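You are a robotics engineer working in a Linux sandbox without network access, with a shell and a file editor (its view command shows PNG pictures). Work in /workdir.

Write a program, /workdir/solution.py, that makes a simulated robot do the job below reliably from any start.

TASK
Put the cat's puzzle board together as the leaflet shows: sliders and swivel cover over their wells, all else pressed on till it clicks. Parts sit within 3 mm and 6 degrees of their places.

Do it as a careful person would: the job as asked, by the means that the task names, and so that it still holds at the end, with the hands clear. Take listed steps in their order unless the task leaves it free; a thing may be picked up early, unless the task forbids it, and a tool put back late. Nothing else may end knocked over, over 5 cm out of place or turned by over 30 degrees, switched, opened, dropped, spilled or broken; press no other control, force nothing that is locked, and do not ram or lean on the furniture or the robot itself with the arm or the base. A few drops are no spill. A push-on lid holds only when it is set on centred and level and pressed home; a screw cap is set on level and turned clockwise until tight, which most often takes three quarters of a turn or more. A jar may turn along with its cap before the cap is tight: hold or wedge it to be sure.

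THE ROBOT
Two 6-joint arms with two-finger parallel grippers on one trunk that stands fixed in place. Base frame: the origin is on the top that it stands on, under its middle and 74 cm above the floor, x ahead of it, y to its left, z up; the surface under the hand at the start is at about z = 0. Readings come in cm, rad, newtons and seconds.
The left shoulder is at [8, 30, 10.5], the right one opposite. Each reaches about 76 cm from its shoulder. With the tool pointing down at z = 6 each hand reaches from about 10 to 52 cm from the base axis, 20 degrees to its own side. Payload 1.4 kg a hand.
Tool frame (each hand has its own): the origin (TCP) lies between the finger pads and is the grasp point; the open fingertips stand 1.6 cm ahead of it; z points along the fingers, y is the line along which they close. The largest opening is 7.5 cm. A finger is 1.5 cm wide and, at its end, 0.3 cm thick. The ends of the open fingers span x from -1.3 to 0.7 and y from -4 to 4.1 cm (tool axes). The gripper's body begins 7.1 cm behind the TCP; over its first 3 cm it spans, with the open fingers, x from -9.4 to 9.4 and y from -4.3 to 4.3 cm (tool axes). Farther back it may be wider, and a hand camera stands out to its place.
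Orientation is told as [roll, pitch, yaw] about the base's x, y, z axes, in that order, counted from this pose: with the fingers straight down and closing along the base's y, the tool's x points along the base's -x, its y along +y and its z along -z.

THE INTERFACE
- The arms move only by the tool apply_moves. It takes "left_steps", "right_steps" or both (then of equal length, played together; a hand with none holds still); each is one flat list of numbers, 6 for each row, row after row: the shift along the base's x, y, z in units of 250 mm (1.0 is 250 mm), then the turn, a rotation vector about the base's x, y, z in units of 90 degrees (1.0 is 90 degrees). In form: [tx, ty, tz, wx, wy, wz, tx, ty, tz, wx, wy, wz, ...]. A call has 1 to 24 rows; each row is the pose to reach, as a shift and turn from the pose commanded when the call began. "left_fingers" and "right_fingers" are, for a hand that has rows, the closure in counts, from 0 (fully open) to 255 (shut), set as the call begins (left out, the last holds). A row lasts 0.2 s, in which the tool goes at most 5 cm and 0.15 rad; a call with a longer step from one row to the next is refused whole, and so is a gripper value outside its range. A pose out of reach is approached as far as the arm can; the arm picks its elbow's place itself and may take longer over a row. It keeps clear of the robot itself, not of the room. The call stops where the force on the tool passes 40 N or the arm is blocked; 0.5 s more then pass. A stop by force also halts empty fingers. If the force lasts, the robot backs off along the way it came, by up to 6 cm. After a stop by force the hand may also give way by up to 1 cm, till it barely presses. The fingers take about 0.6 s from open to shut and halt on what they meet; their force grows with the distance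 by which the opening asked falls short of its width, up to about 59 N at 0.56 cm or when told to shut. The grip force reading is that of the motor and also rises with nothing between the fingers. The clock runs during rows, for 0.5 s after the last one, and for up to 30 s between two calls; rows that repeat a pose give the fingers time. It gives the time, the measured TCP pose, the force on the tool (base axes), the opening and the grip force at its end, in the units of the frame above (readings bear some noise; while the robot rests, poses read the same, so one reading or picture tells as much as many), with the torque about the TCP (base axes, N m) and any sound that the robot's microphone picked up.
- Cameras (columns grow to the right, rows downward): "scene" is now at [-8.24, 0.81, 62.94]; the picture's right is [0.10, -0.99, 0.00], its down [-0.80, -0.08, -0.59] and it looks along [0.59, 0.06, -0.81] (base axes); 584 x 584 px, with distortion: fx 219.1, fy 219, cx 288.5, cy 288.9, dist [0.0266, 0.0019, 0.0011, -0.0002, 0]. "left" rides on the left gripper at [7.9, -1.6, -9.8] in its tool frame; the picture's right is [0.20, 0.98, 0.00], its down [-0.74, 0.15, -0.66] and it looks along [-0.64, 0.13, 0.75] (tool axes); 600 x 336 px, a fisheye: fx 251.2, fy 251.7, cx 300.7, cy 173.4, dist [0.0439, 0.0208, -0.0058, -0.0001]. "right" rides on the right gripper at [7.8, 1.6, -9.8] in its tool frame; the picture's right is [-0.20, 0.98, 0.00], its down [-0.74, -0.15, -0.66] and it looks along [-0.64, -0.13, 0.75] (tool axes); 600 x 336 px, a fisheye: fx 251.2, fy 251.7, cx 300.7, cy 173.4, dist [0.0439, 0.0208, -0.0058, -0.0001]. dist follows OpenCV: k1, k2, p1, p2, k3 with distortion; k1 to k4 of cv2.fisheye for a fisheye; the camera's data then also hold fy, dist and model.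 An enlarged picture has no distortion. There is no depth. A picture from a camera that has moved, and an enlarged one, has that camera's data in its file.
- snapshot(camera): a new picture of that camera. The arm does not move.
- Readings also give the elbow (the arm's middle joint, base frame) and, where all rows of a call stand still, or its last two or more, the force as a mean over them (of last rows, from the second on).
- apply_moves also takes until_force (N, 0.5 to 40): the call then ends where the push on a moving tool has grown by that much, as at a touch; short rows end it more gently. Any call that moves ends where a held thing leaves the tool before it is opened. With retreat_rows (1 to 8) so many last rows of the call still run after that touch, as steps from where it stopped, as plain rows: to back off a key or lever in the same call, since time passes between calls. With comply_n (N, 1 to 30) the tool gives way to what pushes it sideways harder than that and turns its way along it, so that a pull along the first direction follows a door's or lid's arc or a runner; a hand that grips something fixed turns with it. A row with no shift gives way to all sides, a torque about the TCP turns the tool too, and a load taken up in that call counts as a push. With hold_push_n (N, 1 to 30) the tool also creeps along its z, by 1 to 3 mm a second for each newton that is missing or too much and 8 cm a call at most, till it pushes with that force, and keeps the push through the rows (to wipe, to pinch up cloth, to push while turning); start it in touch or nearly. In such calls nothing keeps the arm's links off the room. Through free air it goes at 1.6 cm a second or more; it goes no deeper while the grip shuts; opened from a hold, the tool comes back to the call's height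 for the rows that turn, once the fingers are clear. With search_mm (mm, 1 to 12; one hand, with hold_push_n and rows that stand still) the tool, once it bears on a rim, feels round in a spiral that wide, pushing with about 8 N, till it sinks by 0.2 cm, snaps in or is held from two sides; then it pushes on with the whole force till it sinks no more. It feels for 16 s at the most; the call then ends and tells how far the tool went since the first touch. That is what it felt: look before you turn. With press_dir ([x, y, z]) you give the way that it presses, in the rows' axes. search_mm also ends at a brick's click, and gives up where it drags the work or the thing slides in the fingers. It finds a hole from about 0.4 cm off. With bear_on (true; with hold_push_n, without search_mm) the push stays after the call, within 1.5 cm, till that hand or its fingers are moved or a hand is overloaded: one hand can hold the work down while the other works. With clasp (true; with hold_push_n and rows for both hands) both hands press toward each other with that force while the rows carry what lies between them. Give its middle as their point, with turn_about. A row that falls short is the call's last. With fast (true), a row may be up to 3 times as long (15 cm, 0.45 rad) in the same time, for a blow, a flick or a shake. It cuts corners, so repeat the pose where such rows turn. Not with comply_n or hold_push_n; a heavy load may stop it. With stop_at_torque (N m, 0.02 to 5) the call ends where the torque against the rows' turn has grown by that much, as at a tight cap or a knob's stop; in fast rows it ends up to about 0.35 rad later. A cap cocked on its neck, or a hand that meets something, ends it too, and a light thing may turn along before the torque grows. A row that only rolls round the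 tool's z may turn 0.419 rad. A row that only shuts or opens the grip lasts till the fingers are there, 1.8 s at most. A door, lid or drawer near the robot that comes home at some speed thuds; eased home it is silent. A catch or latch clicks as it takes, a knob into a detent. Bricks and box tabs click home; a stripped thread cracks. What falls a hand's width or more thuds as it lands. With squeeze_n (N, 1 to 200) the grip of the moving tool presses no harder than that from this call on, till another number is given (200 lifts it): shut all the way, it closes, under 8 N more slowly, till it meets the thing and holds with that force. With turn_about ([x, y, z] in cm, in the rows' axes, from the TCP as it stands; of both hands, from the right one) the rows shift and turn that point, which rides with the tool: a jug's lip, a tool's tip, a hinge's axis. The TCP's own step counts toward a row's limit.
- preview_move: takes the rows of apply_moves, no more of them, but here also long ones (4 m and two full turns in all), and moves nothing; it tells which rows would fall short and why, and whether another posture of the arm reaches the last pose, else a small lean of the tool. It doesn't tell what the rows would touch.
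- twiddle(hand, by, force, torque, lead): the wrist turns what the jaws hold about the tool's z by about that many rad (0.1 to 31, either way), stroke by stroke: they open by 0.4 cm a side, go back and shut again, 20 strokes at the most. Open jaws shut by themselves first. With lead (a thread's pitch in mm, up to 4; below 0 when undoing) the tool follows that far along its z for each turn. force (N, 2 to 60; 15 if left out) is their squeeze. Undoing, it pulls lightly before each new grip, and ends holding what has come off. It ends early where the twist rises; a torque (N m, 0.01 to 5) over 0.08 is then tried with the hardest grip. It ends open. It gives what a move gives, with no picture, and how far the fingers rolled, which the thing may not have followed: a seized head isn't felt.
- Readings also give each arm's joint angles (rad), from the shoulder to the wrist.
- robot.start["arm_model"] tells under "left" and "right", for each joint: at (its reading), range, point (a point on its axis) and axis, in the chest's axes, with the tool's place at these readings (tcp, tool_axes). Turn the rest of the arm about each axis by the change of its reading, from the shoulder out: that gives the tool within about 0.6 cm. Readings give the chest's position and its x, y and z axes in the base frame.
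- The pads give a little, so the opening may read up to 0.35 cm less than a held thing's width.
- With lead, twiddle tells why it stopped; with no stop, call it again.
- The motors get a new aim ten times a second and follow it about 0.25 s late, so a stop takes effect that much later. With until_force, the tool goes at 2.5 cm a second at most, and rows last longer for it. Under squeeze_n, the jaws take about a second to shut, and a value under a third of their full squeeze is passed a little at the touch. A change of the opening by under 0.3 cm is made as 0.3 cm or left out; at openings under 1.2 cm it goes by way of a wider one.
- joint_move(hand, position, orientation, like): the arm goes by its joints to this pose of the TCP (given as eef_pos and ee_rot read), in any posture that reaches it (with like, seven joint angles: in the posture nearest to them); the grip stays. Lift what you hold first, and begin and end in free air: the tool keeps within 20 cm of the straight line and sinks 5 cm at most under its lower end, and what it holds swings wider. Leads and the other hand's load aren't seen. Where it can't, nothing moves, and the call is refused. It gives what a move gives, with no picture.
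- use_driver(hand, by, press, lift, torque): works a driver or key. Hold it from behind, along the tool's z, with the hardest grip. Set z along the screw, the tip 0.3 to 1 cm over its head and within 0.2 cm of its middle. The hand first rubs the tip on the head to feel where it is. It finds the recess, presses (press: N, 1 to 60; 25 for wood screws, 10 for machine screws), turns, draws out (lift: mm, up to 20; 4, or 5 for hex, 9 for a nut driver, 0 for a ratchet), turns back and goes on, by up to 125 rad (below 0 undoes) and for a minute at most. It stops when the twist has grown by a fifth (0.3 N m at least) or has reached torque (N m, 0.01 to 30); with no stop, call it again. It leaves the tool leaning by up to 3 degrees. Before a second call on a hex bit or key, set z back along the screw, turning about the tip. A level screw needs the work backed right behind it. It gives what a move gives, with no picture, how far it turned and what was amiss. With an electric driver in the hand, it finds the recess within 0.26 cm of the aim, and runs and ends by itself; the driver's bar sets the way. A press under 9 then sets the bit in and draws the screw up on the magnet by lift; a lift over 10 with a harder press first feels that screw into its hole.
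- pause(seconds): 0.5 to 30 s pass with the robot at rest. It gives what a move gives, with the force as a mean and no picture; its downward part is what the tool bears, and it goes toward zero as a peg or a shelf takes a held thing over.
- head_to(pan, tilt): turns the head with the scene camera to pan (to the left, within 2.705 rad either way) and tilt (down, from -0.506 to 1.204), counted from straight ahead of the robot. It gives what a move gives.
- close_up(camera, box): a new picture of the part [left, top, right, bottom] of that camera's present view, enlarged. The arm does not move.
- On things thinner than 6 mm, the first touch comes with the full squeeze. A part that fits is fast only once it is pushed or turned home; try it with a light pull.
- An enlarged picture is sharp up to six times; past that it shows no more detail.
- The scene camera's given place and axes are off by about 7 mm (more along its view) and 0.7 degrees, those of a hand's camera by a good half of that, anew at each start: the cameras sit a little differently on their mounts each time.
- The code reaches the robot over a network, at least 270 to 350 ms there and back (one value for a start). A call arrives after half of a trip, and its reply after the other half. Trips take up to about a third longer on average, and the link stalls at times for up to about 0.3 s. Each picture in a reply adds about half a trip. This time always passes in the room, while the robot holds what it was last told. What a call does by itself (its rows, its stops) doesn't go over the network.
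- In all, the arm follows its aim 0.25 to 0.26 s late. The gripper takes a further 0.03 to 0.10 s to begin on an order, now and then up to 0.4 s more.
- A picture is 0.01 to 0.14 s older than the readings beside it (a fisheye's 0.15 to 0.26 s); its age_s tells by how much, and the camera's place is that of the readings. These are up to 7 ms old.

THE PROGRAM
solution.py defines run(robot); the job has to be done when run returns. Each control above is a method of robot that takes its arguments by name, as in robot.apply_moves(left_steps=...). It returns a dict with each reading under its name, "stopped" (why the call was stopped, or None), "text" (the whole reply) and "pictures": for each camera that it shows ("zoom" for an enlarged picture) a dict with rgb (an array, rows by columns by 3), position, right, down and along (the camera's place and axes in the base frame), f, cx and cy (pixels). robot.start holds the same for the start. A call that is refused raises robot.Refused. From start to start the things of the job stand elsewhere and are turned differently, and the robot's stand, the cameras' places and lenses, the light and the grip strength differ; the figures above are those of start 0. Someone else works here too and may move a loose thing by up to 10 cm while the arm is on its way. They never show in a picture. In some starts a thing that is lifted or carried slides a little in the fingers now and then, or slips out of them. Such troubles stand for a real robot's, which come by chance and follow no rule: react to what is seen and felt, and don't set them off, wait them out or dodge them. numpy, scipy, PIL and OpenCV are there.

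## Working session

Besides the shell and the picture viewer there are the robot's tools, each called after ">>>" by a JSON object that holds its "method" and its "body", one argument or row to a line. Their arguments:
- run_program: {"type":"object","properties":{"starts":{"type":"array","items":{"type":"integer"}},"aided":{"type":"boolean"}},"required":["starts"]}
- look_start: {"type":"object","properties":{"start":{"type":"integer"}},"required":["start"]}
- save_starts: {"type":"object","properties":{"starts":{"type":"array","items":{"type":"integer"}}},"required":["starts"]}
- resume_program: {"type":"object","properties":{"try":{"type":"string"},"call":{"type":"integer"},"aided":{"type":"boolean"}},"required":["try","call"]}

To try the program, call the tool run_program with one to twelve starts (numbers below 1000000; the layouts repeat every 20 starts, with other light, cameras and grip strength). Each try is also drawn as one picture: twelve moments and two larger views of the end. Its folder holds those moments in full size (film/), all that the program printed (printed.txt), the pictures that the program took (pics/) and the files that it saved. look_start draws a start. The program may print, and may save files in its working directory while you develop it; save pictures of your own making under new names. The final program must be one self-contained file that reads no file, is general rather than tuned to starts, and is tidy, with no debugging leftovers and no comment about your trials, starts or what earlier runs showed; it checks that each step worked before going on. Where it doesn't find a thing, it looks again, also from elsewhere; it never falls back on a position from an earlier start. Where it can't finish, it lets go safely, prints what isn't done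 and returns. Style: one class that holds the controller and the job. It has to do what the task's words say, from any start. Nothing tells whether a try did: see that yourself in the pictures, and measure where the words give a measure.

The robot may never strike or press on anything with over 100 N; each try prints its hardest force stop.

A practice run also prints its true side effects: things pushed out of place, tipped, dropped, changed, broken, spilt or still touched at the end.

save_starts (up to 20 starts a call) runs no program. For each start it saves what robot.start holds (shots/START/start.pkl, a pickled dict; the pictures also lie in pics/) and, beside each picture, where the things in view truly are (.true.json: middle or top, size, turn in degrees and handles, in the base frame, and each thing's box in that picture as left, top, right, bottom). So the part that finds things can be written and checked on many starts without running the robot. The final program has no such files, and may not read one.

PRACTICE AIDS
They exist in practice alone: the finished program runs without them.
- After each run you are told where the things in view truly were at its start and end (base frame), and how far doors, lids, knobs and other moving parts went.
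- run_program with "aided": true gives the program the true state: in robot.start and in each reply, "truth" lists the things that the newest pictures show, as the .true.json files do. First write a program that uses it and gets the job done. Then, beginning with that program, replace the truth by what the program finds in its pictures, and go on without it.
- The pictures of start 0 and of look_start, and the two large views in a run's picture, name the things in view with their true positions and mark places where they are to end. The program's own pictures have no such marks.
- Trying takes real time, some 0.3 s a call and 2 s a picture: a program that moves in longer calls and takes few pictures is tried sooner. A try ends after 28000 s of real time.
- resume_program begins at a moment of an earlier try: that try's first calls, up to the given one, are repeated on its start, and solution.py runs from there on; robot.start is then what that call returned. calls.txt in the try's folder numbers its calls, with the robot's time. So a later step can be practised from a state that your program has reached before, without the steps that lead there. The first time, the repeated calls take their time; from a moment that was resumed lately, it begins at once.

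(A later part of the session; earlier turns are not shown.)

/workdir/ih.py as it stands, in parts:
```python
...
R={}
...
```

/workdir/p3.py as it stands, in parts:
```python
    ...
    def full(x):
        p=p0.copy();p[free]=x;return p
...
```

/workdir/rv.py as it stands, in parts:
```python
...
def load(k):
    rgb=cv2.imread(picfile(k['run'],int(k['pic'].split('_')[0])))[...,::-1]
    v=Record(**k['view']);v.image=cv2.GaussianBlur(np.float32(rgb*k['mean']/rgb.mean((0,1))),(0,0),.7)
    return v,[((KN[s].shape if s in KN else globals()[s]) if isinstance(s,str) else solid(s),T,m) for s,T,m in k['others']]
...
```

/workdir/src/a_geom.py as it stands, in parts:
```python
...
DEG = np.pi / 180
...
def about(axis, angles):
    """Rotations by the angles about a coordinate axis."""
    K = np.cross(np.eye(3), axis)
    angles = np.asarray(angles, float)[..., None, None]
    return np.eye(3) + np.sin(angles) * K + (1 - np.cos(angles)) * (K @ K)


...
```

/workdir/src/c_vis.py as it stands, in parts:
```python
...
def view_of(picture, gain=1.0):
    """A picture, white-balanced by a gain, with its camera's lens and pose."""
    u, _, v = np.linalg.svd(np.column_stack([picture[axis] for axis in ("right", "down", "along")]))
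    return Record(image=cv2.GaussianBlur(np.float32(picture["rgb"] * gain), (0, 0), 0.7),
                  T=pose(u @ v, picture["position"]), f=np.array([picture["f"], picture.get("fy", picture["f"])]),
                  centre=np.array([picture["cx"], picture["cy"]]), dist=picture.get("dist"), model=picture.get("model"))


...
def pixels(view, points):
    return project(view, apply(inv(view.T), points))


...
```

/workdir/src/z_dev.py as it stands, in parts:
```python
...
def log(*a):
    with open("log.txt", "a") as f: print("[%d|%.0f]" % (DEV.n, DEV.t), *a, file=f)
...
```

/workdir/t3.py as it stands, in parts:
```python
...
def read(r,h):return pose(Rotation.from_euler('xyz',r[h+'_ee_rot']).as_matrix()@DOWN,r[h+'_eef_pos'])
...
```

>>> {"method": "run_program", "body": {
  "starts": [18,19,20,21,22,23,24,25,26,27,28,29],
  "aided": true
}}

```text
start 18: the program ran to its end; ended at 1083 s after 550 calls; force stops 0; side effects: none; picture: runs/021_start18/film.png
truly, at the start (base frame, cm): cat puzzle base middle [29.1, -8.9, 2.0], turned -92.0 degrees; green slider middle [25.5, -32.5, 2.3], turned -90.0 degrees; green slider middle [33.5, -32.5, 2.3], turned -90.0 degrees; yellow swivel cover middle [42.4, -34.7, 2.3], turned 169.0 degrees; teal treat pot middle [34.0, 17.5, 3.8], turned -90.0 degrees; yellow treat pot middle [41.4, 25.0, 3.2], turned 177.0 degrees; orange treat pot middle [46.6, 11.5, 2.2], turned 145.0 degrees; purple peg middle [36.2, 24.8, 1.7], turned -45.0 degrees; purple peg middle [24.7, 33.5, 1.4], turned 48.0 degrees; purple peg middle [27.8, 34.7, 1.2], turned 159.0 degrees; red stop block middle [23.9, -47.2, 1.9], turned -66.0 degrees; blue tunnel middle [38.1, -46.0, 3.5], turned -135.0 degrees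; black pin cap middle [23.6, -37.8, 1.8], turned 12.0 degrees; treat pot board middle [34.0, 22.5, 0.4], turned -90.0 degrees; slider board middle [34.0, -38.5, 0.4], turned -90.0 degrees; cat puzzle leaflet middle [61.2, -7.0, 13.3], turned -89.0 degrees
truly, at the end (base frame, cm): cat puzzle base middle [29.1, -8.9, 2.0], turned -92.0 degrees; green slider middle [22.8, 4.1, 3.3], turned -2.0 degrees; green slider middle [22.5, -1.8, 3.3], turned -2.0 degrees; yellow swivel cover middle [21.5, -19.5, 3.3], turned -92.0 degrees; teal treat pot middle [36.8, 3.3, 4.8], turned -100.0 degrees; yellow treat pot middle [36.5, -3.7, 4.2], turned 136.0 degrees; orange treat pot middle [36.2, -10.7, 3.5], turned 88.0 degrees; purple peg middle [29.8, 0.1, 4.4], turned 40.0 degrees; purple peg middle [29.2, -13.9, 4.4], turned 4.0 degrees; purple peg middle [29.5, -6.9, 4.5], turned -20.0 degrees; red stop block middle [22.4, -7.8, 2.9], turned 88.0 degrees; blue tunnel middle [33.8, -20.9, 4.5], turned -92.0 degrees; black pin cap middle [21.3, -22.4, 4.0], turned 71.0 degrees; slider board middle [34.0, -38.5, 0.4], turned -90.0 degrees
the puzzle board is together

start 19: the program ran to its end; ended at 1256 s after 617 calls; force stops 0; side effects: none; picture: runs/021_start19/film.png
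truly, at the start (base frame, cm): cat puzzle base middle [32.1, 2.9, 2.0], turned -93.0 degrees; green slider middle [30.5, -22.5, 2.3], turned -90.0 degrees; green slider middle [38.5, -22.5, 2.3], turned -90.0 degrees; yellow swivel cover middle [38.3, -38.0, 2.3], turned -173.0 degrees; teal treat pot middle [42.6, 29.5, 3.0], turned -58.0 degrees; yellow treat pot middle [31.0, 27.5, 3.2], turned -90.0 degrees; orange treat pot middle [40.3, 42.1, 2.5], turned -175.0 degrees; purple peg middle [56.1, 19.2, 1.0], turned -19.0 degrees; purple peg middle [44.1, 36.9, 1.8], turned 26.0 degrees; purple peg middle [49.5, 36.7, 1.7], turned -104.0 degrees; red stop block middle [49.8, -26.1, 1.9], turned -112.0 degrees; blue tunnel middle [47.5, -34.5, 3.5], turned 5.0 degrees; black pin cap middle [29.7, -30.4, 1.8], turned -136.0 degrees; slider board middle [39.0, -28.5, 0.4], turned -90.0 degrees; treat pot board middle [39.0, 32.5, 0.4], turned -90.0 degrees; cat puzzle leaflet middle [66.6, 2.3, 13.3], turned -93.0 degrees
truly, at the end (base frame, cm): cat puzzle base middle [32.1, 2.9, 2.0], turned -93.0 degrees; green slider middle [25.9, 16.0, 3.3], turned -92.0 degrees; green slider middle [25.5, 10.0, 3.3], turned -3.0 degrees; yellow swivel cover middle [24.4, -7.5, 3.3], turned -92.0 degrees; teal treat pot middle [39.8, 15.1, 4.8], turned 72.0 degrees; yellow treat pot middle [39.5, 8.1, 4.2], turned -110.0 degrees; orange treat pot middle [39.2, 1.1, 3.5], turned 113.0 degrees; purple peg middle [32.6, 4.9, 4.4], turned -91.0 degrees; purple peg middle [32.8, 11.9, 4.5], turned 155.0 degrees; purple peg middle [32.1, -2.1, 4.5], turned -172.0 degrees; red stop block middle [25.3, 4.1, 2.9], turned 177.0 degrees; blue tunnel middle [36.7, -9.1, 4.5],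 turned 87.0 degrees; black pin cap middle [24.2, -10.5, 4.0], turned -93.0 degrees
the puzzle board is together

start 20: the program ran to its end; ended at 988 s after 527 calls; force stops 0; side effects: none; picture: runs/021_start20/film.png
truly, at the start (base frame, cm): cat puzzle base middle [27.6, 8.8, 2.0], turned -90.0 degrees; green slider middle [36.3, -15.2, 2.3], turned 124.0 degrees; green slider middle [21.5, -24.7, 2.2], turned -24.0 degrees; yellow swivel cover middle [31.5, -28.0, 2.3], turned -90.0 degrees; teal treat pot middle [22.2, 39.8, 3.0], turned -148.0 degrees; yellow treat pot middle [47.0, 46.1, 2.9], turned -52.0 degrees; orange treat pot middle [38.2, 31.3, 2.5], turned 75.0 degrees; purple peg middle [33.1, 46.0, 1.7], turned -34.0 degrees; purple peg middle [42.8, 39.1, 1.7], turned -94.0 degrees; purple peg middle [34.3, 38.1, 1.7], turned -12.0 degrees; red stop block middle [45.5, -16.5, 1.9], turned -136.0 degrees; blue tunnel middle [45.9, -30.3, 3.5], turned 71.0 degrees; black pin cap middle [23.6, -33.3, 1.8], turned -69.0 degrees; slider board middle [34.0, -23.5, 0.4], turned -90.0 degrees; treat pot board middle [34.0, 37.5, 0.4], turned -90.0 degrees; cat puzzle leaflet middle [60.5, 13.0, 13.3], turned -95.0 degrees
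truly, at the end (base frame, cm): cat puzzle base middle [27.6, 8.8, 2.0], turned -90.0 degrees; green slider middle [20.8, 21.6, 3.3], turned 180.0 degrees; green slider middle [20.7, 15.5, 3.3], turned 0.0 degrees; yellow swivel cover middle [20.4, -2.0, 3.3], turned -90.0 degrees; teal treat pot middle [34.8, 21.3, 4.8], turned -110.0 degrees; yellow treat pot middle [34.8, 14.3, 4.2], turned -102.0 degrees; orange treat pot middle [34.8, 7.3, 3.5], turned 35.0 degrees; purple peg middle [27.9, 3.8, 4.4], turned 4.0 degrees; purple peg middle [27.9, 10.8, 4.5], turned 0.0 degrees; purple peg middle [27.9, 17.8, 4.4], turned 169.0 degrees; red stop block middle [20.8, 9.6, 2.9], turned -90.0 degrees; blue tunnel middle [32.8, -3.0, 4.5], turned 90.0 degrees; black pin cap middle [20.4, -5.0, 4.0], turned 18.0 degrees; treat pot board middle [34.2, 37.2, 0.4], turned -89.0 degrees
the puzzle board is together

start 21: the program ran to its end; ended at 1232 s after 604 calls; force stops 0; side effects: none; picture: runs/021_start21/film.png
truly, at the start (base frame, cm): cat puzzle base middle [28.8, 8.3, 2.0], turned -91.0 degrees; green slider middle [46.6, -14.7, 2.3], turned 167.0 degrees; green slider middle [37.6, -19.5, 2.3], turned -18.0 degrees; yellow swivel cover middle [36.4, -31.7, 2.3], turned 135.0 degrees; teal treat pot middle [11.4, 43.3, 2.3], turned 15.0 degrees; yellow treat pot middle [36.1, 39.1, 3.2], turned -168.0 degrees; orange treat pot middle [45.7, 27.4, 2.3], turned -86.0 degrees; purple peg middle [50.4, 42.1, 0.9], turned 158.0 degrees; purple peg middle [30.2, 46.1, 1.8], turned -19.0 degrees; red stop block middle [46.9, -26.6, 1.9], turned 101.0 degrees; blue tunnel middle [24.1, -34.1, 3.2], turned 134.0 degrees; black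 pin cap middle [21.3, -24.8, 1.0], turned 89.0 degrees; slider board middle [36.3, -23.8, 0.4], turned -90.0 degrees; treat pot board middle [34.0, 37.5, 0.4], turned -90.0 degrees; cat puzzle leaflet middle [61.1, 7.5, 13.3], turned -90.0 degrees
truly, at the end (base frame, cm): cat puzzle base middle [28.8, 8.3, 2.0], turned -91.0 degrees; green slider middle [22.0, 15.1, 3.3], turned 180.0 degrees; green slider middle [22.1, 21.1, 3.3], turned 0.0 degrees; yellow swivel cover middle [21.4, -2.4, 3.3], turned -91.0 degrees; teal treat pot middle [36.1, 20.7, 4.8], turned -87.0 degrees; yellow treat pot middle [36.0, 13.7, 4.2], turned 149.0 degrees; orange treat pot middle [35.9, 6.7, 3.5], turned -54.0 degrees; purple peg middle [29.1, 10.4, 4.5], turned 94.0 degrees; purple peg middle [29.3, 17.3, 4.4], turned 163.0 degrees; purple peg middle [29.1, 3.4, 4.5], turned 161.0 degrees; red stop block middle [22.0, 9.2, 2.9], turned 180.0 degrees; blue tunnel middle [33.8, -3.5, 4.5], turned 90.0 degrees; black pin cap middle [21.4, -5.4, 4.0], turned 86.0 degrees; treat pot board middle [34.3, 37.3, 0.4], turned -90.0 degrees
peg: the fingers are held up above the peg
the puzzle board is together

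start 22: the program ran to its end; ended at 1070 s after 552 calls; force stops 0; side effects: none; picture: runs/021_start22/film.png
truly, at the start (base frame, cm): cat puzzle base middle [26.7, 2.9, 2.0], turned -90.0 degrees; green slider middle [20.5, -22.5, 2.3], turned -90.0 degrees; green slider middle [28.5, -22.5, 2.3], turned -90.0 degrees; yellow swivel cover middle [21.4, -30.3, 2.3], turned 162.0 degrees; teal treat pot middle [29.0, 27.5, 3.8], turned -90.0 degrees; yellow treat pot middle [21.2, 43.8, 2.9], turned 44.0 degrees; orange treat pot middle [39.4, 33.7, 2.5], turned -179.0 degrees; purple peg middle [38.7, 40.2, 1.7], turned 76.0 degrees; purple peg middle [28.1, 38.0, 1.7], turned 110.0 degrees; purple peg middle [22.7, 33.9, 1.7], turned -44.0 degrees; red stop block middle [36.0, -21.1, 1.9], turned 31.0 degrees; blue tunnel middle [38.2, -31.6, 3.5], turned -70.0 degrees; black pin cap middle [19.9, -38.0, 1.8], turned -73.0 degrees; slider board middle [29.0, -28.5, 0.4], turned -90.0 degrees; treat pot board middle [29.0, 32.5, 0.4], turned -90.0 degrees; cat puzzle leaflet middle [57.1, -1.9, 13.3], turned -89.0 degrees
truly, at the end (base frame, cm): cat puzzle base middle [26.6, 2.9, 2.0], turned -90.0 degrees; green slider middle [19.9, 15.7, 3.3], turned 0.0 degrees; green slider middle [19.9, 9.8, 3.3], turned 0.0 degrees; yellow swivel cover middle [19.5, -7.9, 3.3], turned -90.0 degrees; teal treat pot middle [33.9, 15.4, 4.8], turned -116.0 degrees; yellow treat pot middle [33.9, 8.4, 4.2], turned -72.0 degrees; orange treat pot middle [33.8, 1.4, 3.5], turned 126.0 degrees; purple peg middle [27.0, -2.0, 4.5], turned -120.0 degrees; purple peg middle [27.0, 5.0, 4.5], turned 130.0 degrees; purple peg middle [27.0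, 12.0, 4.5], turned 166.0 degrees; red stop block middle [19.9, 3.8, 2.9], turned 90.0 degrees; blue tunnel middle [31.8, -8.9, 4.5], turned -90.0 degrees; black pin cap middle [19.4, -10.8, 4.0], turned 47.0 degrees; treat pot board middle [29.0, 32.7, 0.4], turned -90.0 degrees; slider board middle [29.0, -28.5, 0.4], turned -90.0 degrees
yellow pot: the yellow pot isn't where it was
the puzzle board is together

start 23: the program ran to its end; ended at 1344 s after 634 calls; force stops 0; side effects: none; picture: runs/021_start23/film.png
truly, at the start (base frame, cm): cat puzzle base middle [36.8, -6.8, 2.0], turned -92.0 degrees; green slider middle [30.5, -32.5, 2.3], turned -90.0 degrees; green slider middle [38.5, -32.5, 2.3], turned -90.0 degrees; yellow swivel cover middle [28.8, -39.6, 2.3], turned -174.0 degrees; teal treat pot middle [39.0, 17.5, 3.8], turned -90.0 degrees; yellow treat pot middle [28.8, 32.3, 3.2], turned 98.0 degrees; orange treat pot middle [37.7, 32.1, 2.5], turned -151.0 degrees; purple peg middle [45.4, 24.6, 1.7], turned 44.0 degrees; purple peg middle [28.4, 22.3, 1.7], turned -124.0 degrees; purple peg middle [45.4, 30.6, 1.7], turned 95.0 degrees; red stop block middle [47.0, -32.5, 1.9], turned -90.0 degrees; blue tunnel middle [50.2, -43.5, 3.5], turned -82.0 degrees; black pin cap middle [38.3, -25.3, 1.2], turned 125.0 degrees; treat pot board middle [39.0, 22.5, 0.4], turned -90.0 degrees; slider board middle [39.0, -38.5, 0.4], turned -90.0 degrees; cat puzzle leaflet middle [66.9, -9.9, 13.3], turned -88.0 degrees
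truly, at the end (base frame, cm): cat puzzle base middle [36.8, -6.8, 2.0], turned -92.0 degrees; green slider middle [30.5, 6.1, 3.3], turned -3.0 degrees; green slider middle [30.3, 0.1, 3.3], turned -1.0 degrees; yellow swivel cover middle [29.3, -17.4, 3.3], turned -92.0 degrees; teal treat pot middle [44.5, 5.4, 4.8], turned -105.0 degrees; yellow treat pot middle [44.2, -1.6, 4.2], turned 47.0 degrees; orange treat pot middle [43.9, -8.6, 3.5], turned 139.0 degrees; purple peg middle [37.5, 2.2, 4.4], turned -153.0 degrees; purple peg middle [37.3, -4.8, 4.4], turned 167.0 degrees; purple peg middle [37.0, -11.8, 4.5], turned 146.0 degrees; red stop block middle [30.0, -5.8, 2.9], turned -2.0 degrees; blue tunnel middle [41.6, -18.8, 4.5], turned -92.0 degrees; black pin cap middle [29.1, -20.3, 4.0], turned 11.0 degrees; slider board middle [39.0, -38.5, 0.4], turned -90.0 degrees
pin cap: the pin cap isn't where it was
peg: the peg slipped out
the puzzle board is together

start 24: the program ran to its end; ended at 1183 s after 593 calls; force stops 0; side effects: none; picture: runs/021_start24/film.png
truly, at the start (base frame, cm): cat puzzle base middle [39.8, 6.7, 2.0], turned -90.0 degrees; green slider middle [30.5, -17.5, 2.3], turned -90.0 degrees; green slider middle [38.5, -17.5, 2.3], turned -90.0 degrees; yellow swivel cover middle [34.5, -35.2, 2.1], turned -115.0 degrees; teal treat pot middle [24.2, 44.6, 2.3], turned -177.0 degrees; yellow treat pot middle [31.0, 32.5, 3.2], turned -90.0 degrees; orange treat pot middle [42.7, 48.4, 2.3], turned 168.0 degrees; purple peg middle [34.6, 44.7, 1.7], turned -161.0 degrees; purple peg middle [50.5, 39.7, 1.8], turned 167.0 degrees; purple peg middle [42.5, 30.8, 1.8], turned -26.0 degrees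; red stop block middle [49.3, -22.7, 1.9], turned 154.0 degrees; blue tunnel middle [44.8, -31.4, 3.5], turned -112.0 degrees; black pin cap middle [31.8, -25.2, 1.8], turned -77.0 degrees; slider board middle [39.0, -23.5, 0.4], turned -90.0 degrees; treat pot board middle [39.0, 37.5, 0.4], turned -90.0 degrees
truly, at the end (base frame, cm): cat puzzle base middle [39.8, 6.7, 2.0], turned -90.0 degrees; green slider middle [32.9, 19.5, 3.3], turned -90.0 degrees; green slider middle [32.9, 13.5, 3.3], turned -90.0 degrees; yellow swivel cover middle [32.7, -4.2, 3.3], turned -90.0 degrees; teal treat pot middle [46.9, 19.3, 4.8], turned 76.0 degrees; yellow treat pot middle [47.0, 12.3, 4.2], turned -116.0 degrees; orange treat pot middle [47.0, 5.3, 3.5], turned 32.0 degrees; purple peg middle [40.2, 1.8, 4.4], turned 114.0 degrees; purple peg middle [40.1, 8.7, 4.5], turned 0.0 degrees; purple peg middle [40.1, 15.7, 4.4], turned 14.0 degrees; red stop block middle [33.0, 7.5, 2.9], turned -90.0 degrees; blue tunnel middle [45.1, -5.0, 4.5], turned -89.0 degrees; black pin cap middle [32.7, -7.1, 4.0], turned -46.0 degrees
the puzzle board is together

start 25: the program ran to its end; ended at 1035 s after 562 calls; force stops 0; side effects: none; picture: runs/021_start25/film.png
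truly, at the start (base frame, cm): cat puzzle base middle [35.2, -7.7, 2.0], turned -89.0 degrees; green slider middle [30.5, -32.5, 2.3], turned -90.0 degrees; green slider middle [38.5, -32.5, 2.3], turned -90.0 degrees; yellow swivel cover middle [35.6, -41.1, 2.3], turned -23.0 degrees; teal treat pot middle [40.2, 21.6, 3.0], turned 49.0 degrees; yellow treat pot middle [39.8, 30.0, 3.2], turned -122.0 degrees; orange treat pot middle [29.8, 33.7, 2.2], turned 48.0 degrees; purple peg middle [41.0, 14.6, 1.7], turned 43.0 degrees; purple peg middle [48.3, 23.3, 1.8], turned -163.0 degrees; purple peg middle [25.8, 21.8, 1.4], turned -156.0 degrees; red stop block middle [50.3, -31.4, 1.9], turned 51.0 degrees; blue tunnel middle [49.9, -43.0, 3.5], turned 38.0 degrees; black pin cap middle [43.9, -34.4, 1.8], turned 179.0 degrees; treat pot board middle [39.0, 22.5, 0.4], turned -90.0 degrees; slider board middle [39.0, -38.5, 0.4], turned -90.0 degrees; cat puzzle leaflet middle [66.0, -4.7, 13.3], turned -87.0 degrees
truly, at the end (base frame, cm): cat puzzle base middle [35.2, -7.7, 2.0], turned -89.0 degrees; green slider middle [28.1, 5.0, 3.3], turned 1.0 degrees; green slider middle [28.3, -1.1, 3.3], turned 1.0 degrees; yellow swivel cover middle [28.2, -18.6, 3.3], turned -89.0 degrees; teal treat pot middle [42.2, 5.0, 4.8], turned 9.0 degrees; yellow treat pot middle [42.3, -2.0, 4.2], turned -170.0 degrees; orange treat pot middle [42.4, -9.0, 3.5], turned -81.0 degrees; purple peg middle [35.5, -5.6, 4.4], turned 62.0 degrees; purple peg middle [35.6, -12.7, 4.5], turned 75.0 degrees; purple peg middle [35.4, 1.3, 4.4], turned 144.0 degrees; red stop block middle [28.4, -7.0, 2.9], turned 91.0 degrees; blue tunnel middle [40.6, -19.4, 4.5], turned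 91.0 degrees; black pin cap middle [28.2, -21.6, 4.0], turned -165.0 degrees; slider board middle [39.0, -38.5, 0.4], turned -90.0 degrees
the puzzle board is together

start 26: the program ran to its end; ended at 1237 s after 627 calls; force stops 0; side effects: none; picture: runs/021_start26/film.png
truly, at the start (base frame, cm): cat puzzle base middle [34.9, 3.2, 2.0], turned -90.0 degrees; green slider middle [40.3, -27.8, 2.3], turned 180.0 degrees; green slider middle [33.9, -29.0, 2.3], turned -173.0 degrees; yellow swivel cover middle [27.6, -39.6, 2.1], turned -78.0 degrees; teal treat pot middle [36.6, 31.4, 3.0], turned 163.0 degrees; yellow treat pot middle [25.7, 32.8, 2.9], turned 5.0 degrees; orange treat pot middle [50.2, 42.0, 2.5], turned 76.0 degrees; purple peg middle [46.4, 29.9, 1.7], turned -83.0 degrees; purple peg middle [40.9, 38.3, 1.7], turned 1.0 degrees; purple peg middle [34.1, 38.0, 1.7], turned 102.0 degrees; red stop block middle [51.3, -17.7, 1.7], turned 140.0 degrees; blue tunnel middle [37.2, -38.7, 3.1], turned 102.0 degrees; black pin cap middle [25.8, -30.6, 1.0], turned 82.0 degrees; treat pot board middle [39.0, 32.5, 0.4], turned -90.0 degrees; slider board middle [39.0, -28.5, 0.4], turned -90.0 degrees; cat puzzle leaflet middle [66.5, 1.4, 13.3], turned -87.0 degrees
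truly, at the end (base frame, cm): cat puzzle base middle [34.9, 3.2, 2.0], turned -90.0 degrees; green slider middle [28.0, 9.8, 3.3], turned -180.0 degrees; green slider middle [28.0, 15.8, 3.3], turned -90.0 degrees; yellow swivel cover middle [27.7, -7.7, 3.3], turned -90.0 degrees; teal treat pot middle [42.1, 15.7, 4.8], turned 148.0 degrees; yellow treat pot middle [42.1, 8.7, 4.2], turned -3.0 degrees; orange treat pot middle [42.1, 1.7, 3.5], turned 3.0 degrees; purple peg middle [35.3, 12.2, 4.4], turned 72.0 degrees; purple peg middle [35.3, -1.8, 4.4], turned 42.0 degrees; purple peg middle [35.3, 5.2, 4.4], turned 153.0 degrees; red stop block middle [28.1, 4.0, 2.9], turned 179.0 degrees; blue tunnel middle [40.1, -8.6, 4.5], turned 91.0 degrees; black pin cap middle [27.7, -10.6, 4.0], turned 92.0 degrees
yellow pot: the yellow pot slipped out
the puzzle board is together

start 27: the program ran to its end; ended at 1122 s after 589 calls; force stops 0; side effects: none; picture: runs/021_start27/film.png
truly, at the start (base frame, cm): cat puzzle base middle [28.1, 12.3, 2.0], turned -87.0 degrees; green slider middle [25.5, -12.5, 2.3], turned -90.0 degrees; green slider middle [33.5, -12.5, 2.3], turned -90.0 degrees; yellow swivel cover middle [32.2, -24.9, 2.3], turned -45.0 degrees; teal treat pot middle [38.7, 39.8, 3.0], turned 152.0 degrees; yellow treat pot middle [26.0, 37.5, 3.2], turned -90.0 degrees; orange treat pot middle [32.2, 49.3, 2.5], turned -115.0 degrees; purple peg middle [45.3, 43.8, 1.7], turned -115.0 degrees; purple peg middle [22.8, 46.8, 1.7], turned -104.0 degrees; purple peg middle [39.2, 50.8, 1.7], turned -109.0 degrees; red stop block middle [46.3, -9.7, 1.9], turned -132.0 degrees; blue tunnel middle [44.9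, -23.9, 3.5], turned 47.0 degrees; black pin cap middle [24.6, -28.0, 1.8], turned -111.0 degrees; slider board middle [34.0, -18.5, 0.4], turned -90.0 degrees; treat pot board middle [34.0, 42.5, 0.4], turned -90.0 degrees; cat puzzle leaflet middle [60.7, 9.2, 13.3], turned -90.0 degrees
truly, at the end (base frame, cm): cat puzzle base middle [28.1, 12.3, 2.0], turned -87.0 degrees; green slider middle [20.7, 24.6, 3.3], turned -87.0 degrees; green slider middle [21.0, 18.6, 3.3], turned -87.0 degrees; yellow swivel cover middle [21.4, 1.1, 3.3], turned -88.0 degrees; teal treat pot middle [34.7, 25.1, 4.8], turned 143.0 degrees; yellow treat pot middle [35.0, 18.1, 4.2], turned -146.0 degrees; orange treat pot middle [35.4, 11.1, 3.5], turned -177.0 degrees; purple peg middle [28.4, 14.3, 4.4], turned -92.0 degrees; purple peg middle [28.0, 21.3, 4.4], turned 26.0 degrees; purple peg middle [28.7, 7.3, 4.4], turned 25.0 degrees; red stop block middle [21.3, 12.7, 2.9], turned -88.0 degrees; blue tunnel middle [33.9, 0.7, 4.5], turned 93.0 degrees; black pin cap middle [21.6, -1.9, 4.0], turned -48.0 degrees; treat pot board middle [34.0, 42.2, 0.4], turned -90.0 degrees
the puzzle board is together

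start 28: the program ran to its end; ended at 978 s after 521 calls; force stops 0; side effects: none; picture: runs/021_start28/film.png
truly, at the start (base frame, cm): cat puzzle base middle [33.5, 10.4, 2.0], turned -88.0 degrees; green slider middle [29.6, -28.7, 2.3], turned 172.0 degrees; green slider middle [39.4, -13.9, 2.3], turned -92.0 degrees; yellow swivel cover middle [37.0, -26.8, 2.3], turned 99.0 degrees; teal treat pot middle [39.0, 37.5, 3.8], turned -90.0 degrees; yellow treat pot middle [30.7, 40.7, 3.2], turned 95.0 degrees; orange treat pot middle [50.7, 50.6, 2.5], turned -50.0 degrees; purple peg middle [32.5, 56.4, 1.0], turned -93.0 degrees; purple peg middle [43.8, 55.8, 0.9], turned -89.0 degrees; purple peg middle [35.8, 44.6, 1.7], turned 170.0 degrees; red stop block middle [50.4, -15.8, 1.9], turned -157.0 degrees; blue tunnel middle [50.4, -28.9, 3.1], turned 160.0 degrees; black pin cap middle [42.2, -29.1, 1.8], turned 21.0 degrees; slider board middle [39.7, -19.9, 0.4], turned -92.0 degrees; treat pot board middle [39.0, 42.5, 0.4], turned -90.0 degrees
truly, at the end (base frame, cm): cat puzzle base middle [33.5, 10.4, 2.0], turned -88.0 degrees; green slider middle [26.5, 17.0, 3.3], turned -178.0 degrees; green slider middle [26.3, 23.0, 3.3], turned -88.0 degrees; yellow swivel cover middle [26.7, -0.7, 3.3], turned -88.0 degrees; teal treat pot middle [40.4, 23.1, 4.8], turned -117.0 degrees; yellow treat pot middle [40.6, 16.1, 4.2], turned 46.0 degrees; orange treat pot middle [40.8, 9.1, 3.5], turned 12.0 degrees; purple peg middle [34.1, 5.4, 4.4], turned -111.0 degrees; purple peg middle [33.9, 12.4, 4.4], turned 88.0 degrees; purple peg middle [33.6, 19.4, 4.4], turned 28.0 degrees; red stop block middle [26.7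, 11.0, 2.9], turned -88.0 degrees; blue tunnel middle [39.1, -1.2, 4.5], turned 92.0 degrees; black pin cap middle [26.8, -3.6, 4.0], turned 66.0 degrees; treat pot board middle [38.9, 42.5, 0.4], turned -90.0 degrees
the puzzle board is together

start 29: the program ran to its end; ended at 1135 s after 579 calls; force stops 0; side effects: none; picture: runs/021_start29/film.png
truly, at the start (base frame, cm): cat puzzle base middle [37.3, 6.7, 2.0], turned -95.0 degrees; green slider middle [28.0, -24.1, 2.3], turned -107.0 degrees; green slider middle [38.5, -17.5, 2.3], turned -90.0 degrees; yellow swivel cover middle [36.5, -28.0, 2.3], turned -90.0 degrees; teal treat pot middle [37.8, 36.6, 3.0], turned -40.0 degrees; yellow treat pot middle [25.8, 36.6, 2.9], turned -145.0 degrees; orange treat pot middle [47.0, 32.5, 2.5], turned -90.0 degrees; purple peg middle [54.7, 37.0, 1.0], turned -176.0 degrees; purple peg middle [35.0, 46.4, 1.7], turned -17.0 degrees; purple peg middle [42.9, 46.2, 1.7], turned 174.0 degrees; red stop block middle [44.6, -19.8, 1.9], turned 167.0 degrees; blue tunnel middle [51.7, -28.2, 3.1], turned -5.0 degrees; black pin cap middle [41.1, -35.5, 1.0], turned 180.0 degrees; slider board middle [39.0, -23.5, 0.4], turned -90.0 degrees; treat pot board middle [39.0, 37.5, 0.4], turned -90.0 degrees; cat puzzle leaflet middle [66.3, -2.1, 13.3], turned -89.0 degrees
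truly, at the end (base frame, cm): cat puzzle base middle [37.3, 6.7, 2.0], turned -95.0 degrees; green slider middle [31.0, 14.2, 3.3], turned -95.0 degrees; green slider middle [31.6, 19.9, 3.3], turned -95.0 degrees; yellow swivel cover middle [29.2, -3.5, 3.3], turned -95.0 degrees; teal treat pot middle [45.5, 18.5, 4.8], turned -123.0 degrees; yellow treat pot middle [44.9, 11.6, 4.2], turned 88.0 degrees; orange treat pot middle [44.3, 4.6, 3.5], turned -131.0 degrees; purple peg middle [38.4, 15.6, 4.4], turned 86.0 degrees; purple peg middle [37.2, 1.6, 4.4], turned 10.0 degrees; purple peg middle [37.8, 8.6, 4.4], turned -136.0 degrees; red stop block middle [30.5, 8.0, 2.9], turned 175.0 degrees; blue tunnel middle [41.5, -5.5, 4.5], turned -94.0 degrees; black pin cap middle [28.9, -6.5, 4.0], turned -11.0 degrees
the puzzle board is together
```

```bash
cd /workdir && cat > judge.py <<'E'
import sys,pickle,glob,re,numpy as np
G={'green slider':([(-12.8,-6.8),(-6.8,-6.8)],3.3,90),'red stop block':([(-.85,-6.8)],2.9,90),'yellow swivel cover':([(10.85,-7.2)],3.3,360),'black pin cap':([(13.8,-7.2)],4.0,0),'blue tunnel':([(11.7,5.2)],4.5,180),
'teal treat pot':([(-12.5,7.2)],4.8,0),'yellow treat pot':([(-5.5,7.2)],4.15,0),'orange treat pot':([(1.5,7.2)],3.5,0),'purple peg':([(-9,.4),(-2,.4),(5,.4)],4.45,0)}
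def judge(T):
    b=[t for t in T if t['name']=='cat puzzle base'][0];a=np.radians(b['yaw']);R=np.array([[np.cos(a),np.sin(a)],[-np.sin(a),np.cos(a)]])
    out={}
    for n,(ps,z,sym) in G.items():
        for k,p in enumerate(ps):
            c=[(R@(np.array(t['centre'][:2])-b['centre'][:2])-p,t) for t in T if t['name']==n]
            if not c: out[n+str(k)]=None;continue
            d,t=min(c,key=lambda x:np.linalg.norm(x[0]))
            out[n+str(k)]=np.r_[d*10,(t['centre'][2]-z)*10,((t['yaw']-b['yaw']+sym/2)%sym-sym/2) if sym else 0]
    return out
def last(r):
    f=open(f'runs/{r}/calls.pkl','rb');T=None
    while 1:
        try:c=pickle.load(f)
        except EOFError:return T
        t=c[2].get('truth')
        if t and sum(x['name'] in G for x in t)>=11:T=t
if __name__=='__main__':
    A=[]
    for r in sys.argv[1:]:
        r=r.replace('runs/','');o=judge(last(r));A.append([v if v is not None else np.full(4,np.nan) for v in o.values()])
        m=[l.split('measure slider')[1].strip() for l in open(f'runs/{r}/log.txt') if 'measure slider' in l]
        print(r,'sl',o['green slider0'][:2].round(1),o['green slider1'][:2].round(1),'cov',o['yellow swivel cover0'].round(1),'worst %.1f'%np.nanmax(np.linalg.norm(np.array(A[-1])[:,:3],axis=1)))
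    A=np.array(A);np.set_printoptions(precision=1,suppress=True)
    for k,n in enumerate(o):print(n,np.nanmean(A[:,k],0),np.nanmax(abs(A[:,k]),0))
E
python3 judge.py runs/020_* runs/021_*; grep "measure slider\|examine slider\|slid " runs/021_start26/log.txt | cut -c1-150;  grep "measure slider\|examine slider" runs/021_start29/log.txt | cut -c1-150
```

```text
020_start10 sl [-0.6  0.9] [0.6 0.1] cov [-0.2 -0.6  0.   0. ] worst 1.1
020_start11 sl [ 0.5 -0.7] [-0.2 -0.5] cov [-0.3 -1.1  0.   0. ] worst 1.9
020_start12 sl [0. 0.] [1. 0.] cov [0.5 1.  0.  0. ] worst 1.5
020_start14 sl [0.6 0.4] [ 0.6 -0.7] cov [-0.  -1.8  0.  -1. ] worst 2.2
020_start15 sl [1.3 1.3] [1.4 0.4] cov [-0.6 -0.5  0.   0. ] worst 1.8
020_start16 sl [1. 0.] [ 1. -0.] cov [0.5 0.  0.  0. ] worst 1.0
020_start17 sl [ 0.9 -0.3] [ 1.1 -0.5] cov [-0.2  0.3  0.   0. ] worst 1.3
020_start7 sl [0.3 0.6] [0.4 0.4] cov [-0.2 -0.8  0.  -1. ] worst 1.9
021_start18 sl [0.3 0.5] [-0.7 -0.4] cov [ 0.1 -0.3  0.   0. ] worst 1.5
021_start19 sl [ 0.4 -0.8] [ 0.6 -1.6] cov [-0.6  0.5  0.   1. ] worst 1.8
021_start20 sl [0. 0.] [ 1. -1.] cov [-0.5 -0.   0.   0. ] worst 1.4
021_start21 sl [ 1.2 -1.2] [ 1.2 -1.2] cov [-0.2 -0.1  0.   0. ] worst 1.8
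021_start22 sl [0. 1.] [-1.  1.] cov [-0.5  1.   0.   0. ] worst 1.4
021_start23 sl [1.3 0.5] [1.3 0.6] cov [0.1 0.7 0.  0. ] worst 1.5
021_start24 sl [ 0. -1.] [ 0. -1.] cov [0.5 1.  0.  0. ] worst 1.4
021_start25 sl [-0.2 -0.8] [0.8 0.2] cov [-0.7  0.1  0.   0. ] worst 1.2
021_start26 sl [ 2. -1.] [ 2. -1.] cov [0.5 0.  0.  0. ] worst 2.2
021_start27 sl [1.3 0.5] [1.4 0.4] cov [-0.2 -0.8  0.  -1. ] worst 1.9
021_start28 sl [-0.4  0.4] [-0.4  0.3] cov [0.1 0.2 0.  0. ] worst 1.5
021_start29 sl [ 1.5 -0.3] [-1.2 -1.3] cov [0.2 0.2 0.  0. ] worst 1.8
green slider0 [0.6 0.  0.  0. ] [2.  1.3 0.  1. ]
green slider1 [ 0.5 -0.3  0.   0.1] [2.  1.6 0.  1. ]
red stop block0 [ 0.4  0.   0.1 -0.2] [1.5 1.  1.  1. ]
yellow swivel cover0 [-0.1 -0.   0.  -0.1] [0.7 1.8 0.  1. ]
black pin cap0 [-0.1 -0.2  0.   0. ] [1.  1.8 0.  0. ]
blue tunnel0 [ 1.  -0.1  0.   0.1] [1.9 1.4 0.  1. ]
teal treat pot0 [0.  0.1 0.  0. ] [1.  1.5 0.  0. ]
yellow treat pot0 [ 0.  -0.1  0.5  0. ] [1.  1.  0.5 0. ]
orange treat pot0 [-0.  -0.2  0.   0. ] [1.  1.1 0.  0. ]
purple peg0 [-0.1 -0.4 -0.3  0. ] [1.  1.7 0.5 0. ]
purple peg1 [-0.2 -0.3 -0.2  0. ] [1.  1.4 0.5 0. ]
purple peg2 [ 0.  -0.5 -0.1  0. ] [1.1 1.8 0.5 0. ]
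[42|93] measure slider m0.93 [-0.9  1.8 -1.8] mm [0.9 0.8 0.2] deg
[57|132] slid [-0.1 -0.1 -0.3] mm [0.2 0.  0.3] deg [2.6, -3.4, 0.1]
[58|134] slid [-0.2 -0.5 -0.3] mm [-0.2  0.1 -0.1] deg [2.0, -2.2, -0.3]
[59|136] slid [ 0.1 -0.4  1. ] mm [-0.2 -0.2 -0. ] deg [2.8, -2.0, 0.8]
[60|139] slid [-0.2 -0.2 -0.7] mm [0.3 0.2 0. ] deg [2.1, -1.4, 0.8]
[64|143] measure slider m0.99 [ 1.   0.3 -0.1] mm [ 0.5 -0.1  0.2] deg
[94|197] measure slider m0.97 [-1.1  0.3 -0.2] mm [0.4 0.1 0.3] deg
[100|208] slid [-0.1  0.5  0.1] mm [-0.1 -0.   0. ] deg [-1.6, -2.2, -0.6]
[101|209] slid [ 0.9 -0.4 -0.3] mm [-0.1 -0.   0. ] deg [-1.5, -2.5, -2.5]
[102|211] slid [-0.   0.6  0.3] mm [ 0.  -0.2  0.1] deg [-1.9, -4.5, -1.0]
[103|213] slid [-1.2 -0.  -0.8] mm [0.  0.  0.1] deg [-6.1, -9.0, -1.7]
[107|216] measure slider m0.91 [ 1.5 -0.1  0. ] mm [-0.   0.2  0.1] deg
[627|1236] examine slider m1.00 sh0.54 [-0.4 -0.9 -0. ] mm [ 0.4  0.2 -0.1] deg
[627|1236] examine slider m0.98 sh0.54 [-0.5 -1.3  0.2] mm [ 0.1  0.  -0. ] deg
[42|94] measure slider m0.99 [-1.4  0.3 -0.3] mm [0.4 0.1 0.1] deg
[63|143] measure slider m0.97 [0.2 0.9 0.2] mm [ 0.2 -0.1 -0.2] deg
[92|198] measure slider m1.00 [-0.1  0.9 -0.9] mm [0.4 0.2 0.1] deg
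[105|219] measure slider m1.00 [-1.4  0.3  0.5] mm [-0.   0.3  0. ] deg
[574|1119] examine slider m0.97 sh0.55 [ 0.3 -0.1 -0. ] mm [ 0.3  0.3 -0.2] deg
[574|1119] examine slider m0.94 sh0.55 [-0.2  1.9 -0. ] mm [ 0.3  0.1 -0.1] deg
[577|1126] measure slider m0.98 [-0.   0.8 -0.1] mm [ 0.3 -0.   0.2] deg
```

```bash
cd /workdir && ./pp $(cd runs; ls -d 021_*) | cut -c1-130; for s in 21 23 26; do echo == $s; grep -B7 "SETBACK" runs/021_start$s/log.txt | grep -v "travel\|^    " | sed 's/np.float64//g; s/  */ /g' | cut -c1-150; done
```

```text
021_start18:  sl:L/ sl:L/ st:Lp* sw:L pi:L*p tu:L*p te:Lp/p*p ye:Lp/p*p or:L/*p pe:Lpp*p pe:L*p pe:L*p
021_start19:  sl:L// sl:L// st:Lp/*p sw:L pi:Lp/p*p tu:Lp/*p te:L/*p ye:Lp/*p or:Lp/*p pe:Lpp*p pe:Lp*p pe:Lp*p
021_start20:  sl:L/ sl:L/ st:L*p sw:L pi:L*p tu:LLp/p*p te:LL/*p ye:L/pp*p or:Lp/*p pe:L*p pe:L*p pe:L*p
021_start21:  sl:L/ sl:L// st:L*p sw:L pi:Lp/*p tu:Lp/p*p te:Lp/*p ye:Lp/p*p or:Lp/*pX pe:L*p pe:L*p pe:Lp*p
021_start22:  sl:L/ sl:L/ st:Lp/p*p sw:L pi:L*p tu:Lp/p*p te:Lp/p*pX ye:L*p or:Lp/*p pe:Lp*p pe:L*p pe:Lpp*p
021_start23:  sl:L/ sl:L/ st:L*p sw:LX pi:Lp/pp*p tu:Lp/pp*p te:Lp/*p ye:Lp/p*p or:L/*p pe:Lp*pX pe:Lp*p pe:L*p
021_start24:  sl:L/ sl:L/ st:LLp/*p sw:L pi:Lp/pp*p tu:Lp/p*p te:Lp/*p ye:Lp/pp*p or:L*p pe:Lp*p pe:L*p pe:L*p
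021_start25:  sl:L// sl:L// st:L*p sw:L pi:Lp/p*p tu:LLp/pp*p te:Lp/p*p ye:L*p or:L/*p pe:Lp*p pe:L*p pe:L*p
021_start26:  sl:L/ sl:L/ st:L/p*p sw:L pi:Lp/p*p tu:L*p te:Lp/p*pX ye:Lp/*p or:Lp/p*p pe:Lp*p pe:L*p pe:Lp*p
021_start27:  sl:L/ sl:L/// st:Lp/p*p sw:L pi:Lp/pp*p tu:Lp/p*p te:Lp/*p ye:Lp/pp*p or:Lp/*p pe:L*p pe:Lp*p pe:Lp*p
021_start28:  sl:L/ sl:L/ st:L*p sw:L pi:Lp/pp*p tu:L/p*p te:Lp/*p ye:Lp/*p or:Lp/*p pe:Lp*p pe:L*p pe:L*p
021_start29:  sl:L/ sl:L/ st:Lp/p*p sw:L pi:Lp/pp*p tu:L*p te:L/*p ye:Lp/p*p or:Lp/*p pe:Lp*p pe:Lpp*p pe:Lp*p
== 21
[414|808] scan 
[414|808] sag -0.48 [13.67 32.25 1.39] err [-0.3 -0.2 0.4] true tilt 94
[414|808] plan peg direct inf best 11.8 0 pick 3.4 (3.4 0.0) lean 21 (array([28., 40., 2.]), (-0.1))
[418|832] locate left purple match 0.86 share 1.00 surprise [-1.1 2.2 0.9] mm [1.7 0.9 1.4] deg
[419|834] at grasp [-1.1 -1. 24.7] mm [ 0.2 0. -0.1] deg None [-0.7, 1.2, 1.1]
[420|834] SETBACK the fingers are held up above the peg 
== 23
[183|365] scan 
[183|365] sag 0.02 [20.06 15.84 0.98] err [-0. 0.1 -0. ] true tilt 90
[183|365] plan pin cap direct 5.6 best 5.0 0 pick 1.0 (0.5 0.0) lean 24 (array([ 18., -18., 0.]), (1.0))
[186|380] locate left black match 0.48 share 1.00 surprise [-0.3 -0.7 -0.5] mm [0.3 0. 0. ] deg
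[186|380] SETBACK the pin cap isn't where it was 
--
[505|1048] plan peg direct inf best 4.9 0 pick 1.3 (0.6 0.0) lean 35 (array([ 18., -28., 0.]), (1.0))
[507|1061] locate left purple match 0.97 share 1.00 surprise [1.8 2.5 1.7] mm [-0.8 -0.6 -0.2] deg
[508|1064] at grasp [-0.4 -0.5 15.1] mm [ 0.1 -0. -0.2] deg None [-0.9, 0.1, 2.2]
[509|1065] at grasp [0.8 0.7 0.1] mm [0.1 0.1 0.1] deg None [-1.5, 1.5, 1.2]
[510|1067] gripped peg 1.95
[511|1069] said: stopped in row 5 (left hand): the held thing left the tool; the commanded pose is now the measured one
[511|1069] SETBACK the peg slipped out 
== 26
[345|665] locate left yellow match 0.90 share 1.00 surprise [ 0.4 -0.1 0.4] mm [-0. 0.1 0.1] deg
[346|668] at grasp [-0.6 -0.1 14.1] mm [ 0. -0. 0.] deg None [0.2, -0.7, 1.6]
[347|670] at grasp [0.6 0.4 0.6] mm [ 0.1 -0.1 0. ] deg None [-0.2, 0.4, 1.1]
[348|672] gripped yellow pot 4.6
[350|674] locate left yellow match 0.84 share 0.90 surprise [-0.4 -0.5 -0.1] mm [ 0.4 0.1 -1.6] deg
[351|678] said: heard: thud | stopped in row 15 (left hand): the held thing left the tool; the commanded pose is now the measured one
[351|678] SETBACK the yellow pot slipped out 
```

View /workdir/runs/021_start29/film.png

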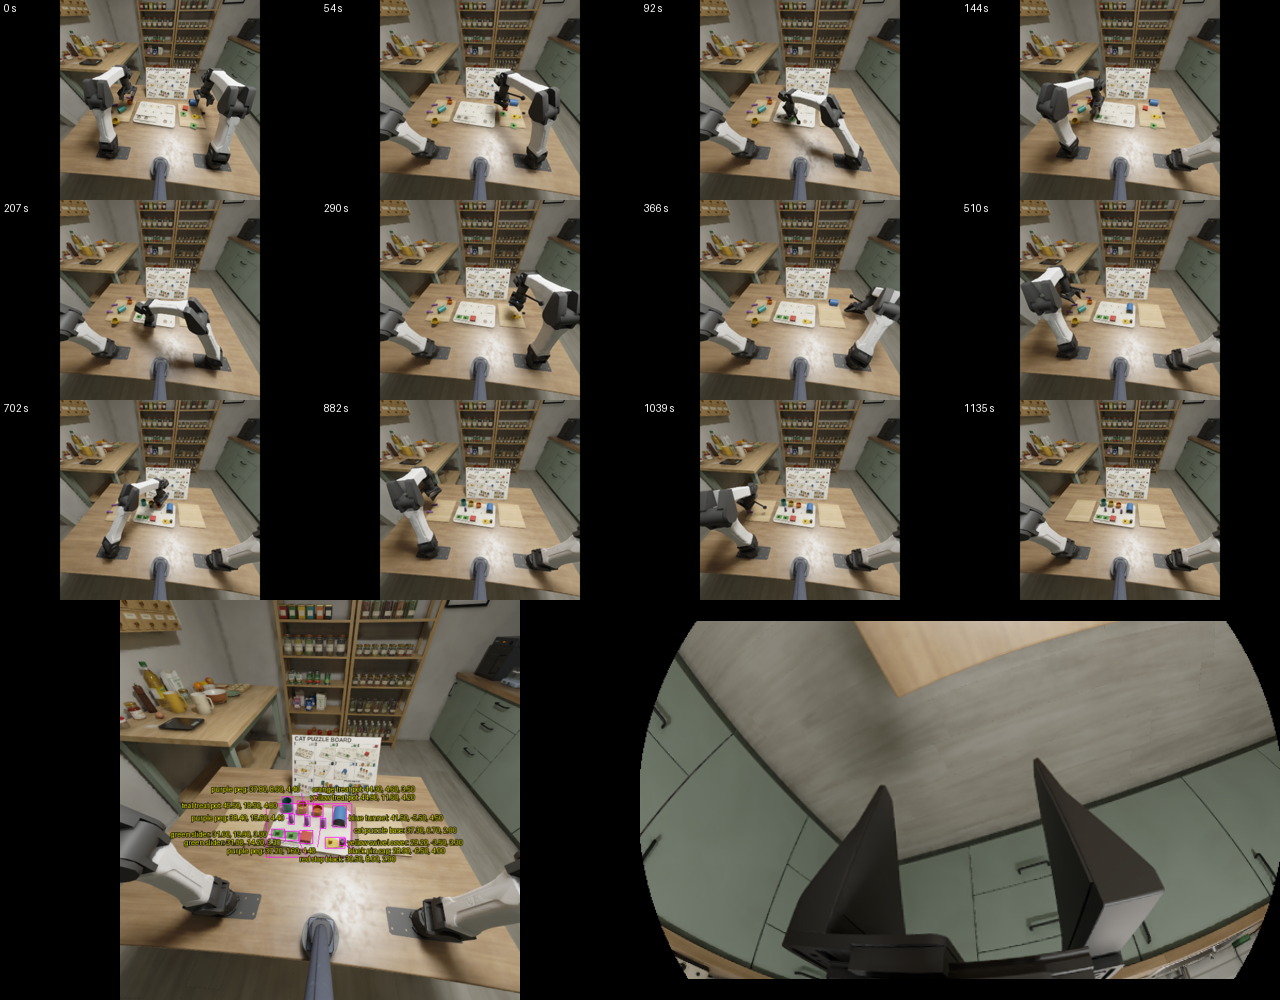

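```bash
cd /workdir && cat > lf.py <<'E'
import json,glob,numpy as np
from PIL import Image
tiles=[]
for r in sorted(glob.glob('runs/02[01]_start*'),key=lambda r:int(r.split('start')[1])%20):
    f=sorted(glob.glob(r+'/pics/*_scene.png'))
    f=f[1] if len(f)>1 else f[0]
    J=json.load(open(f[:-4]+'.json'));im=Image.open(f).convert('RGB')
    import pickle
    c=open(r+'/calls.pkl','rb');L=None
    while L is None:
        try:x=pickle.load(c)
        except EOFError:break
        if x[0]=='snapshot' and x[1]['camera']=='scene':
            for t in x[2].get('truth') or []:
                if 'leaflet' in t['name']:L=t
    if L is None:print(r,'none');continue
    b=L['box'];tiles.append(im.crop((b[0],max(b[1],0),b[2],b[3])).resize((390,230),Image.LANCZOS))
W=Image.new('RGB',(390*4,230*-(-len(tiles)//4)))
for k,t in enumerate(tiles):W.paste(t,(390*(k%4),230*(k//4)))
W.save('v/leaflets.png');print(len(tiles))
E
python3 lf.py
```

```text
runs/021_start20 none
runs/021_start21 none
runs/021_start22 none
runs/021_start23 none
runs/021_start24 none
runs/021_start25 none
runs/021_start26 none
runs/021_start27 none
runs/020_start7 none
runs/021_start28 none
runs/021_start29 none
runs/020_start10 none
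runs/020_start11 none
runs/020_start12 none
runs/020_start14 none
runs/020_start15 none
runs/020_start16 none
runs/020_start17 none
runs/021_start18 none
runs/021_start19 noneTraceback (most recent call last):
    fh = fp.fileno()
         ^^^^^^^^^
AttributeError: '_idat' object has no attribute 'fileno'

During handling of the above exception, another exception occurred:

Traceback (most recent call last):
  File "/workdir/lf.py", line 20, in <module>
    W.save('v/leaflets.png');print(len(tiles))
    ~~~~~~^^^^^^^^^^^^^^^^^^
ValueError: cannot write empty image
```

```bash
cd /workdir && cat > lf.py <<'E'
import json,glob,numpy as np,cv2
from PIL import Image
exec(open('src/a_geom.py').read());exec(open('src/c_vis.py').read())
tiles=[]
for r in sorted(glob.glob('runs/02[01]_start*'),key=lambda r:int(r.split('start')[1])%20):
    s=int(r.split('start')[1])%20
    L=None
    for g in glob.glob(f'shots/{s}/pics/*.true.json'):
        d=json.load(open(g));d=d if isinstance(d,list) else d['things']
        L=next((t for t in d if 'leaflet' in t['name']),L)
    c,yaw=(L['centre'],L['yaw']) if L else ([66.5,9,13],-90)
    f=[f for f in sorted(glob.glob(r+'/pics/*_scene.png')) if '000_' not in f][0]
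    J=json.load(open(f[:-4]+'.json'));J['rgb']=np.array(Image.open(f).convert('RGB'))
    v=view_of(J);v.image=J['rgb']
    u,w=np.meshgrid(np.linspace(-22,22,390),np.linspace(1.03,-.03,250))
    P=np.stack([u,-9.65+9.65*w,26.5*w],-1)@about(Z,yaw*DEG).T+[c[0],c[1],0]
    tiles.append(cv2.remap(v.image,np.float32(pixels(v,P)),None,cv2.INTER_LANCZOS4))
Image.fromarray(np.vstack([np.hstack(tiles[k:k+4]) for k in range(0,20,4)])).save('v/leaflets.png')
E
python3 lf.py
```

```text
(no output)
```

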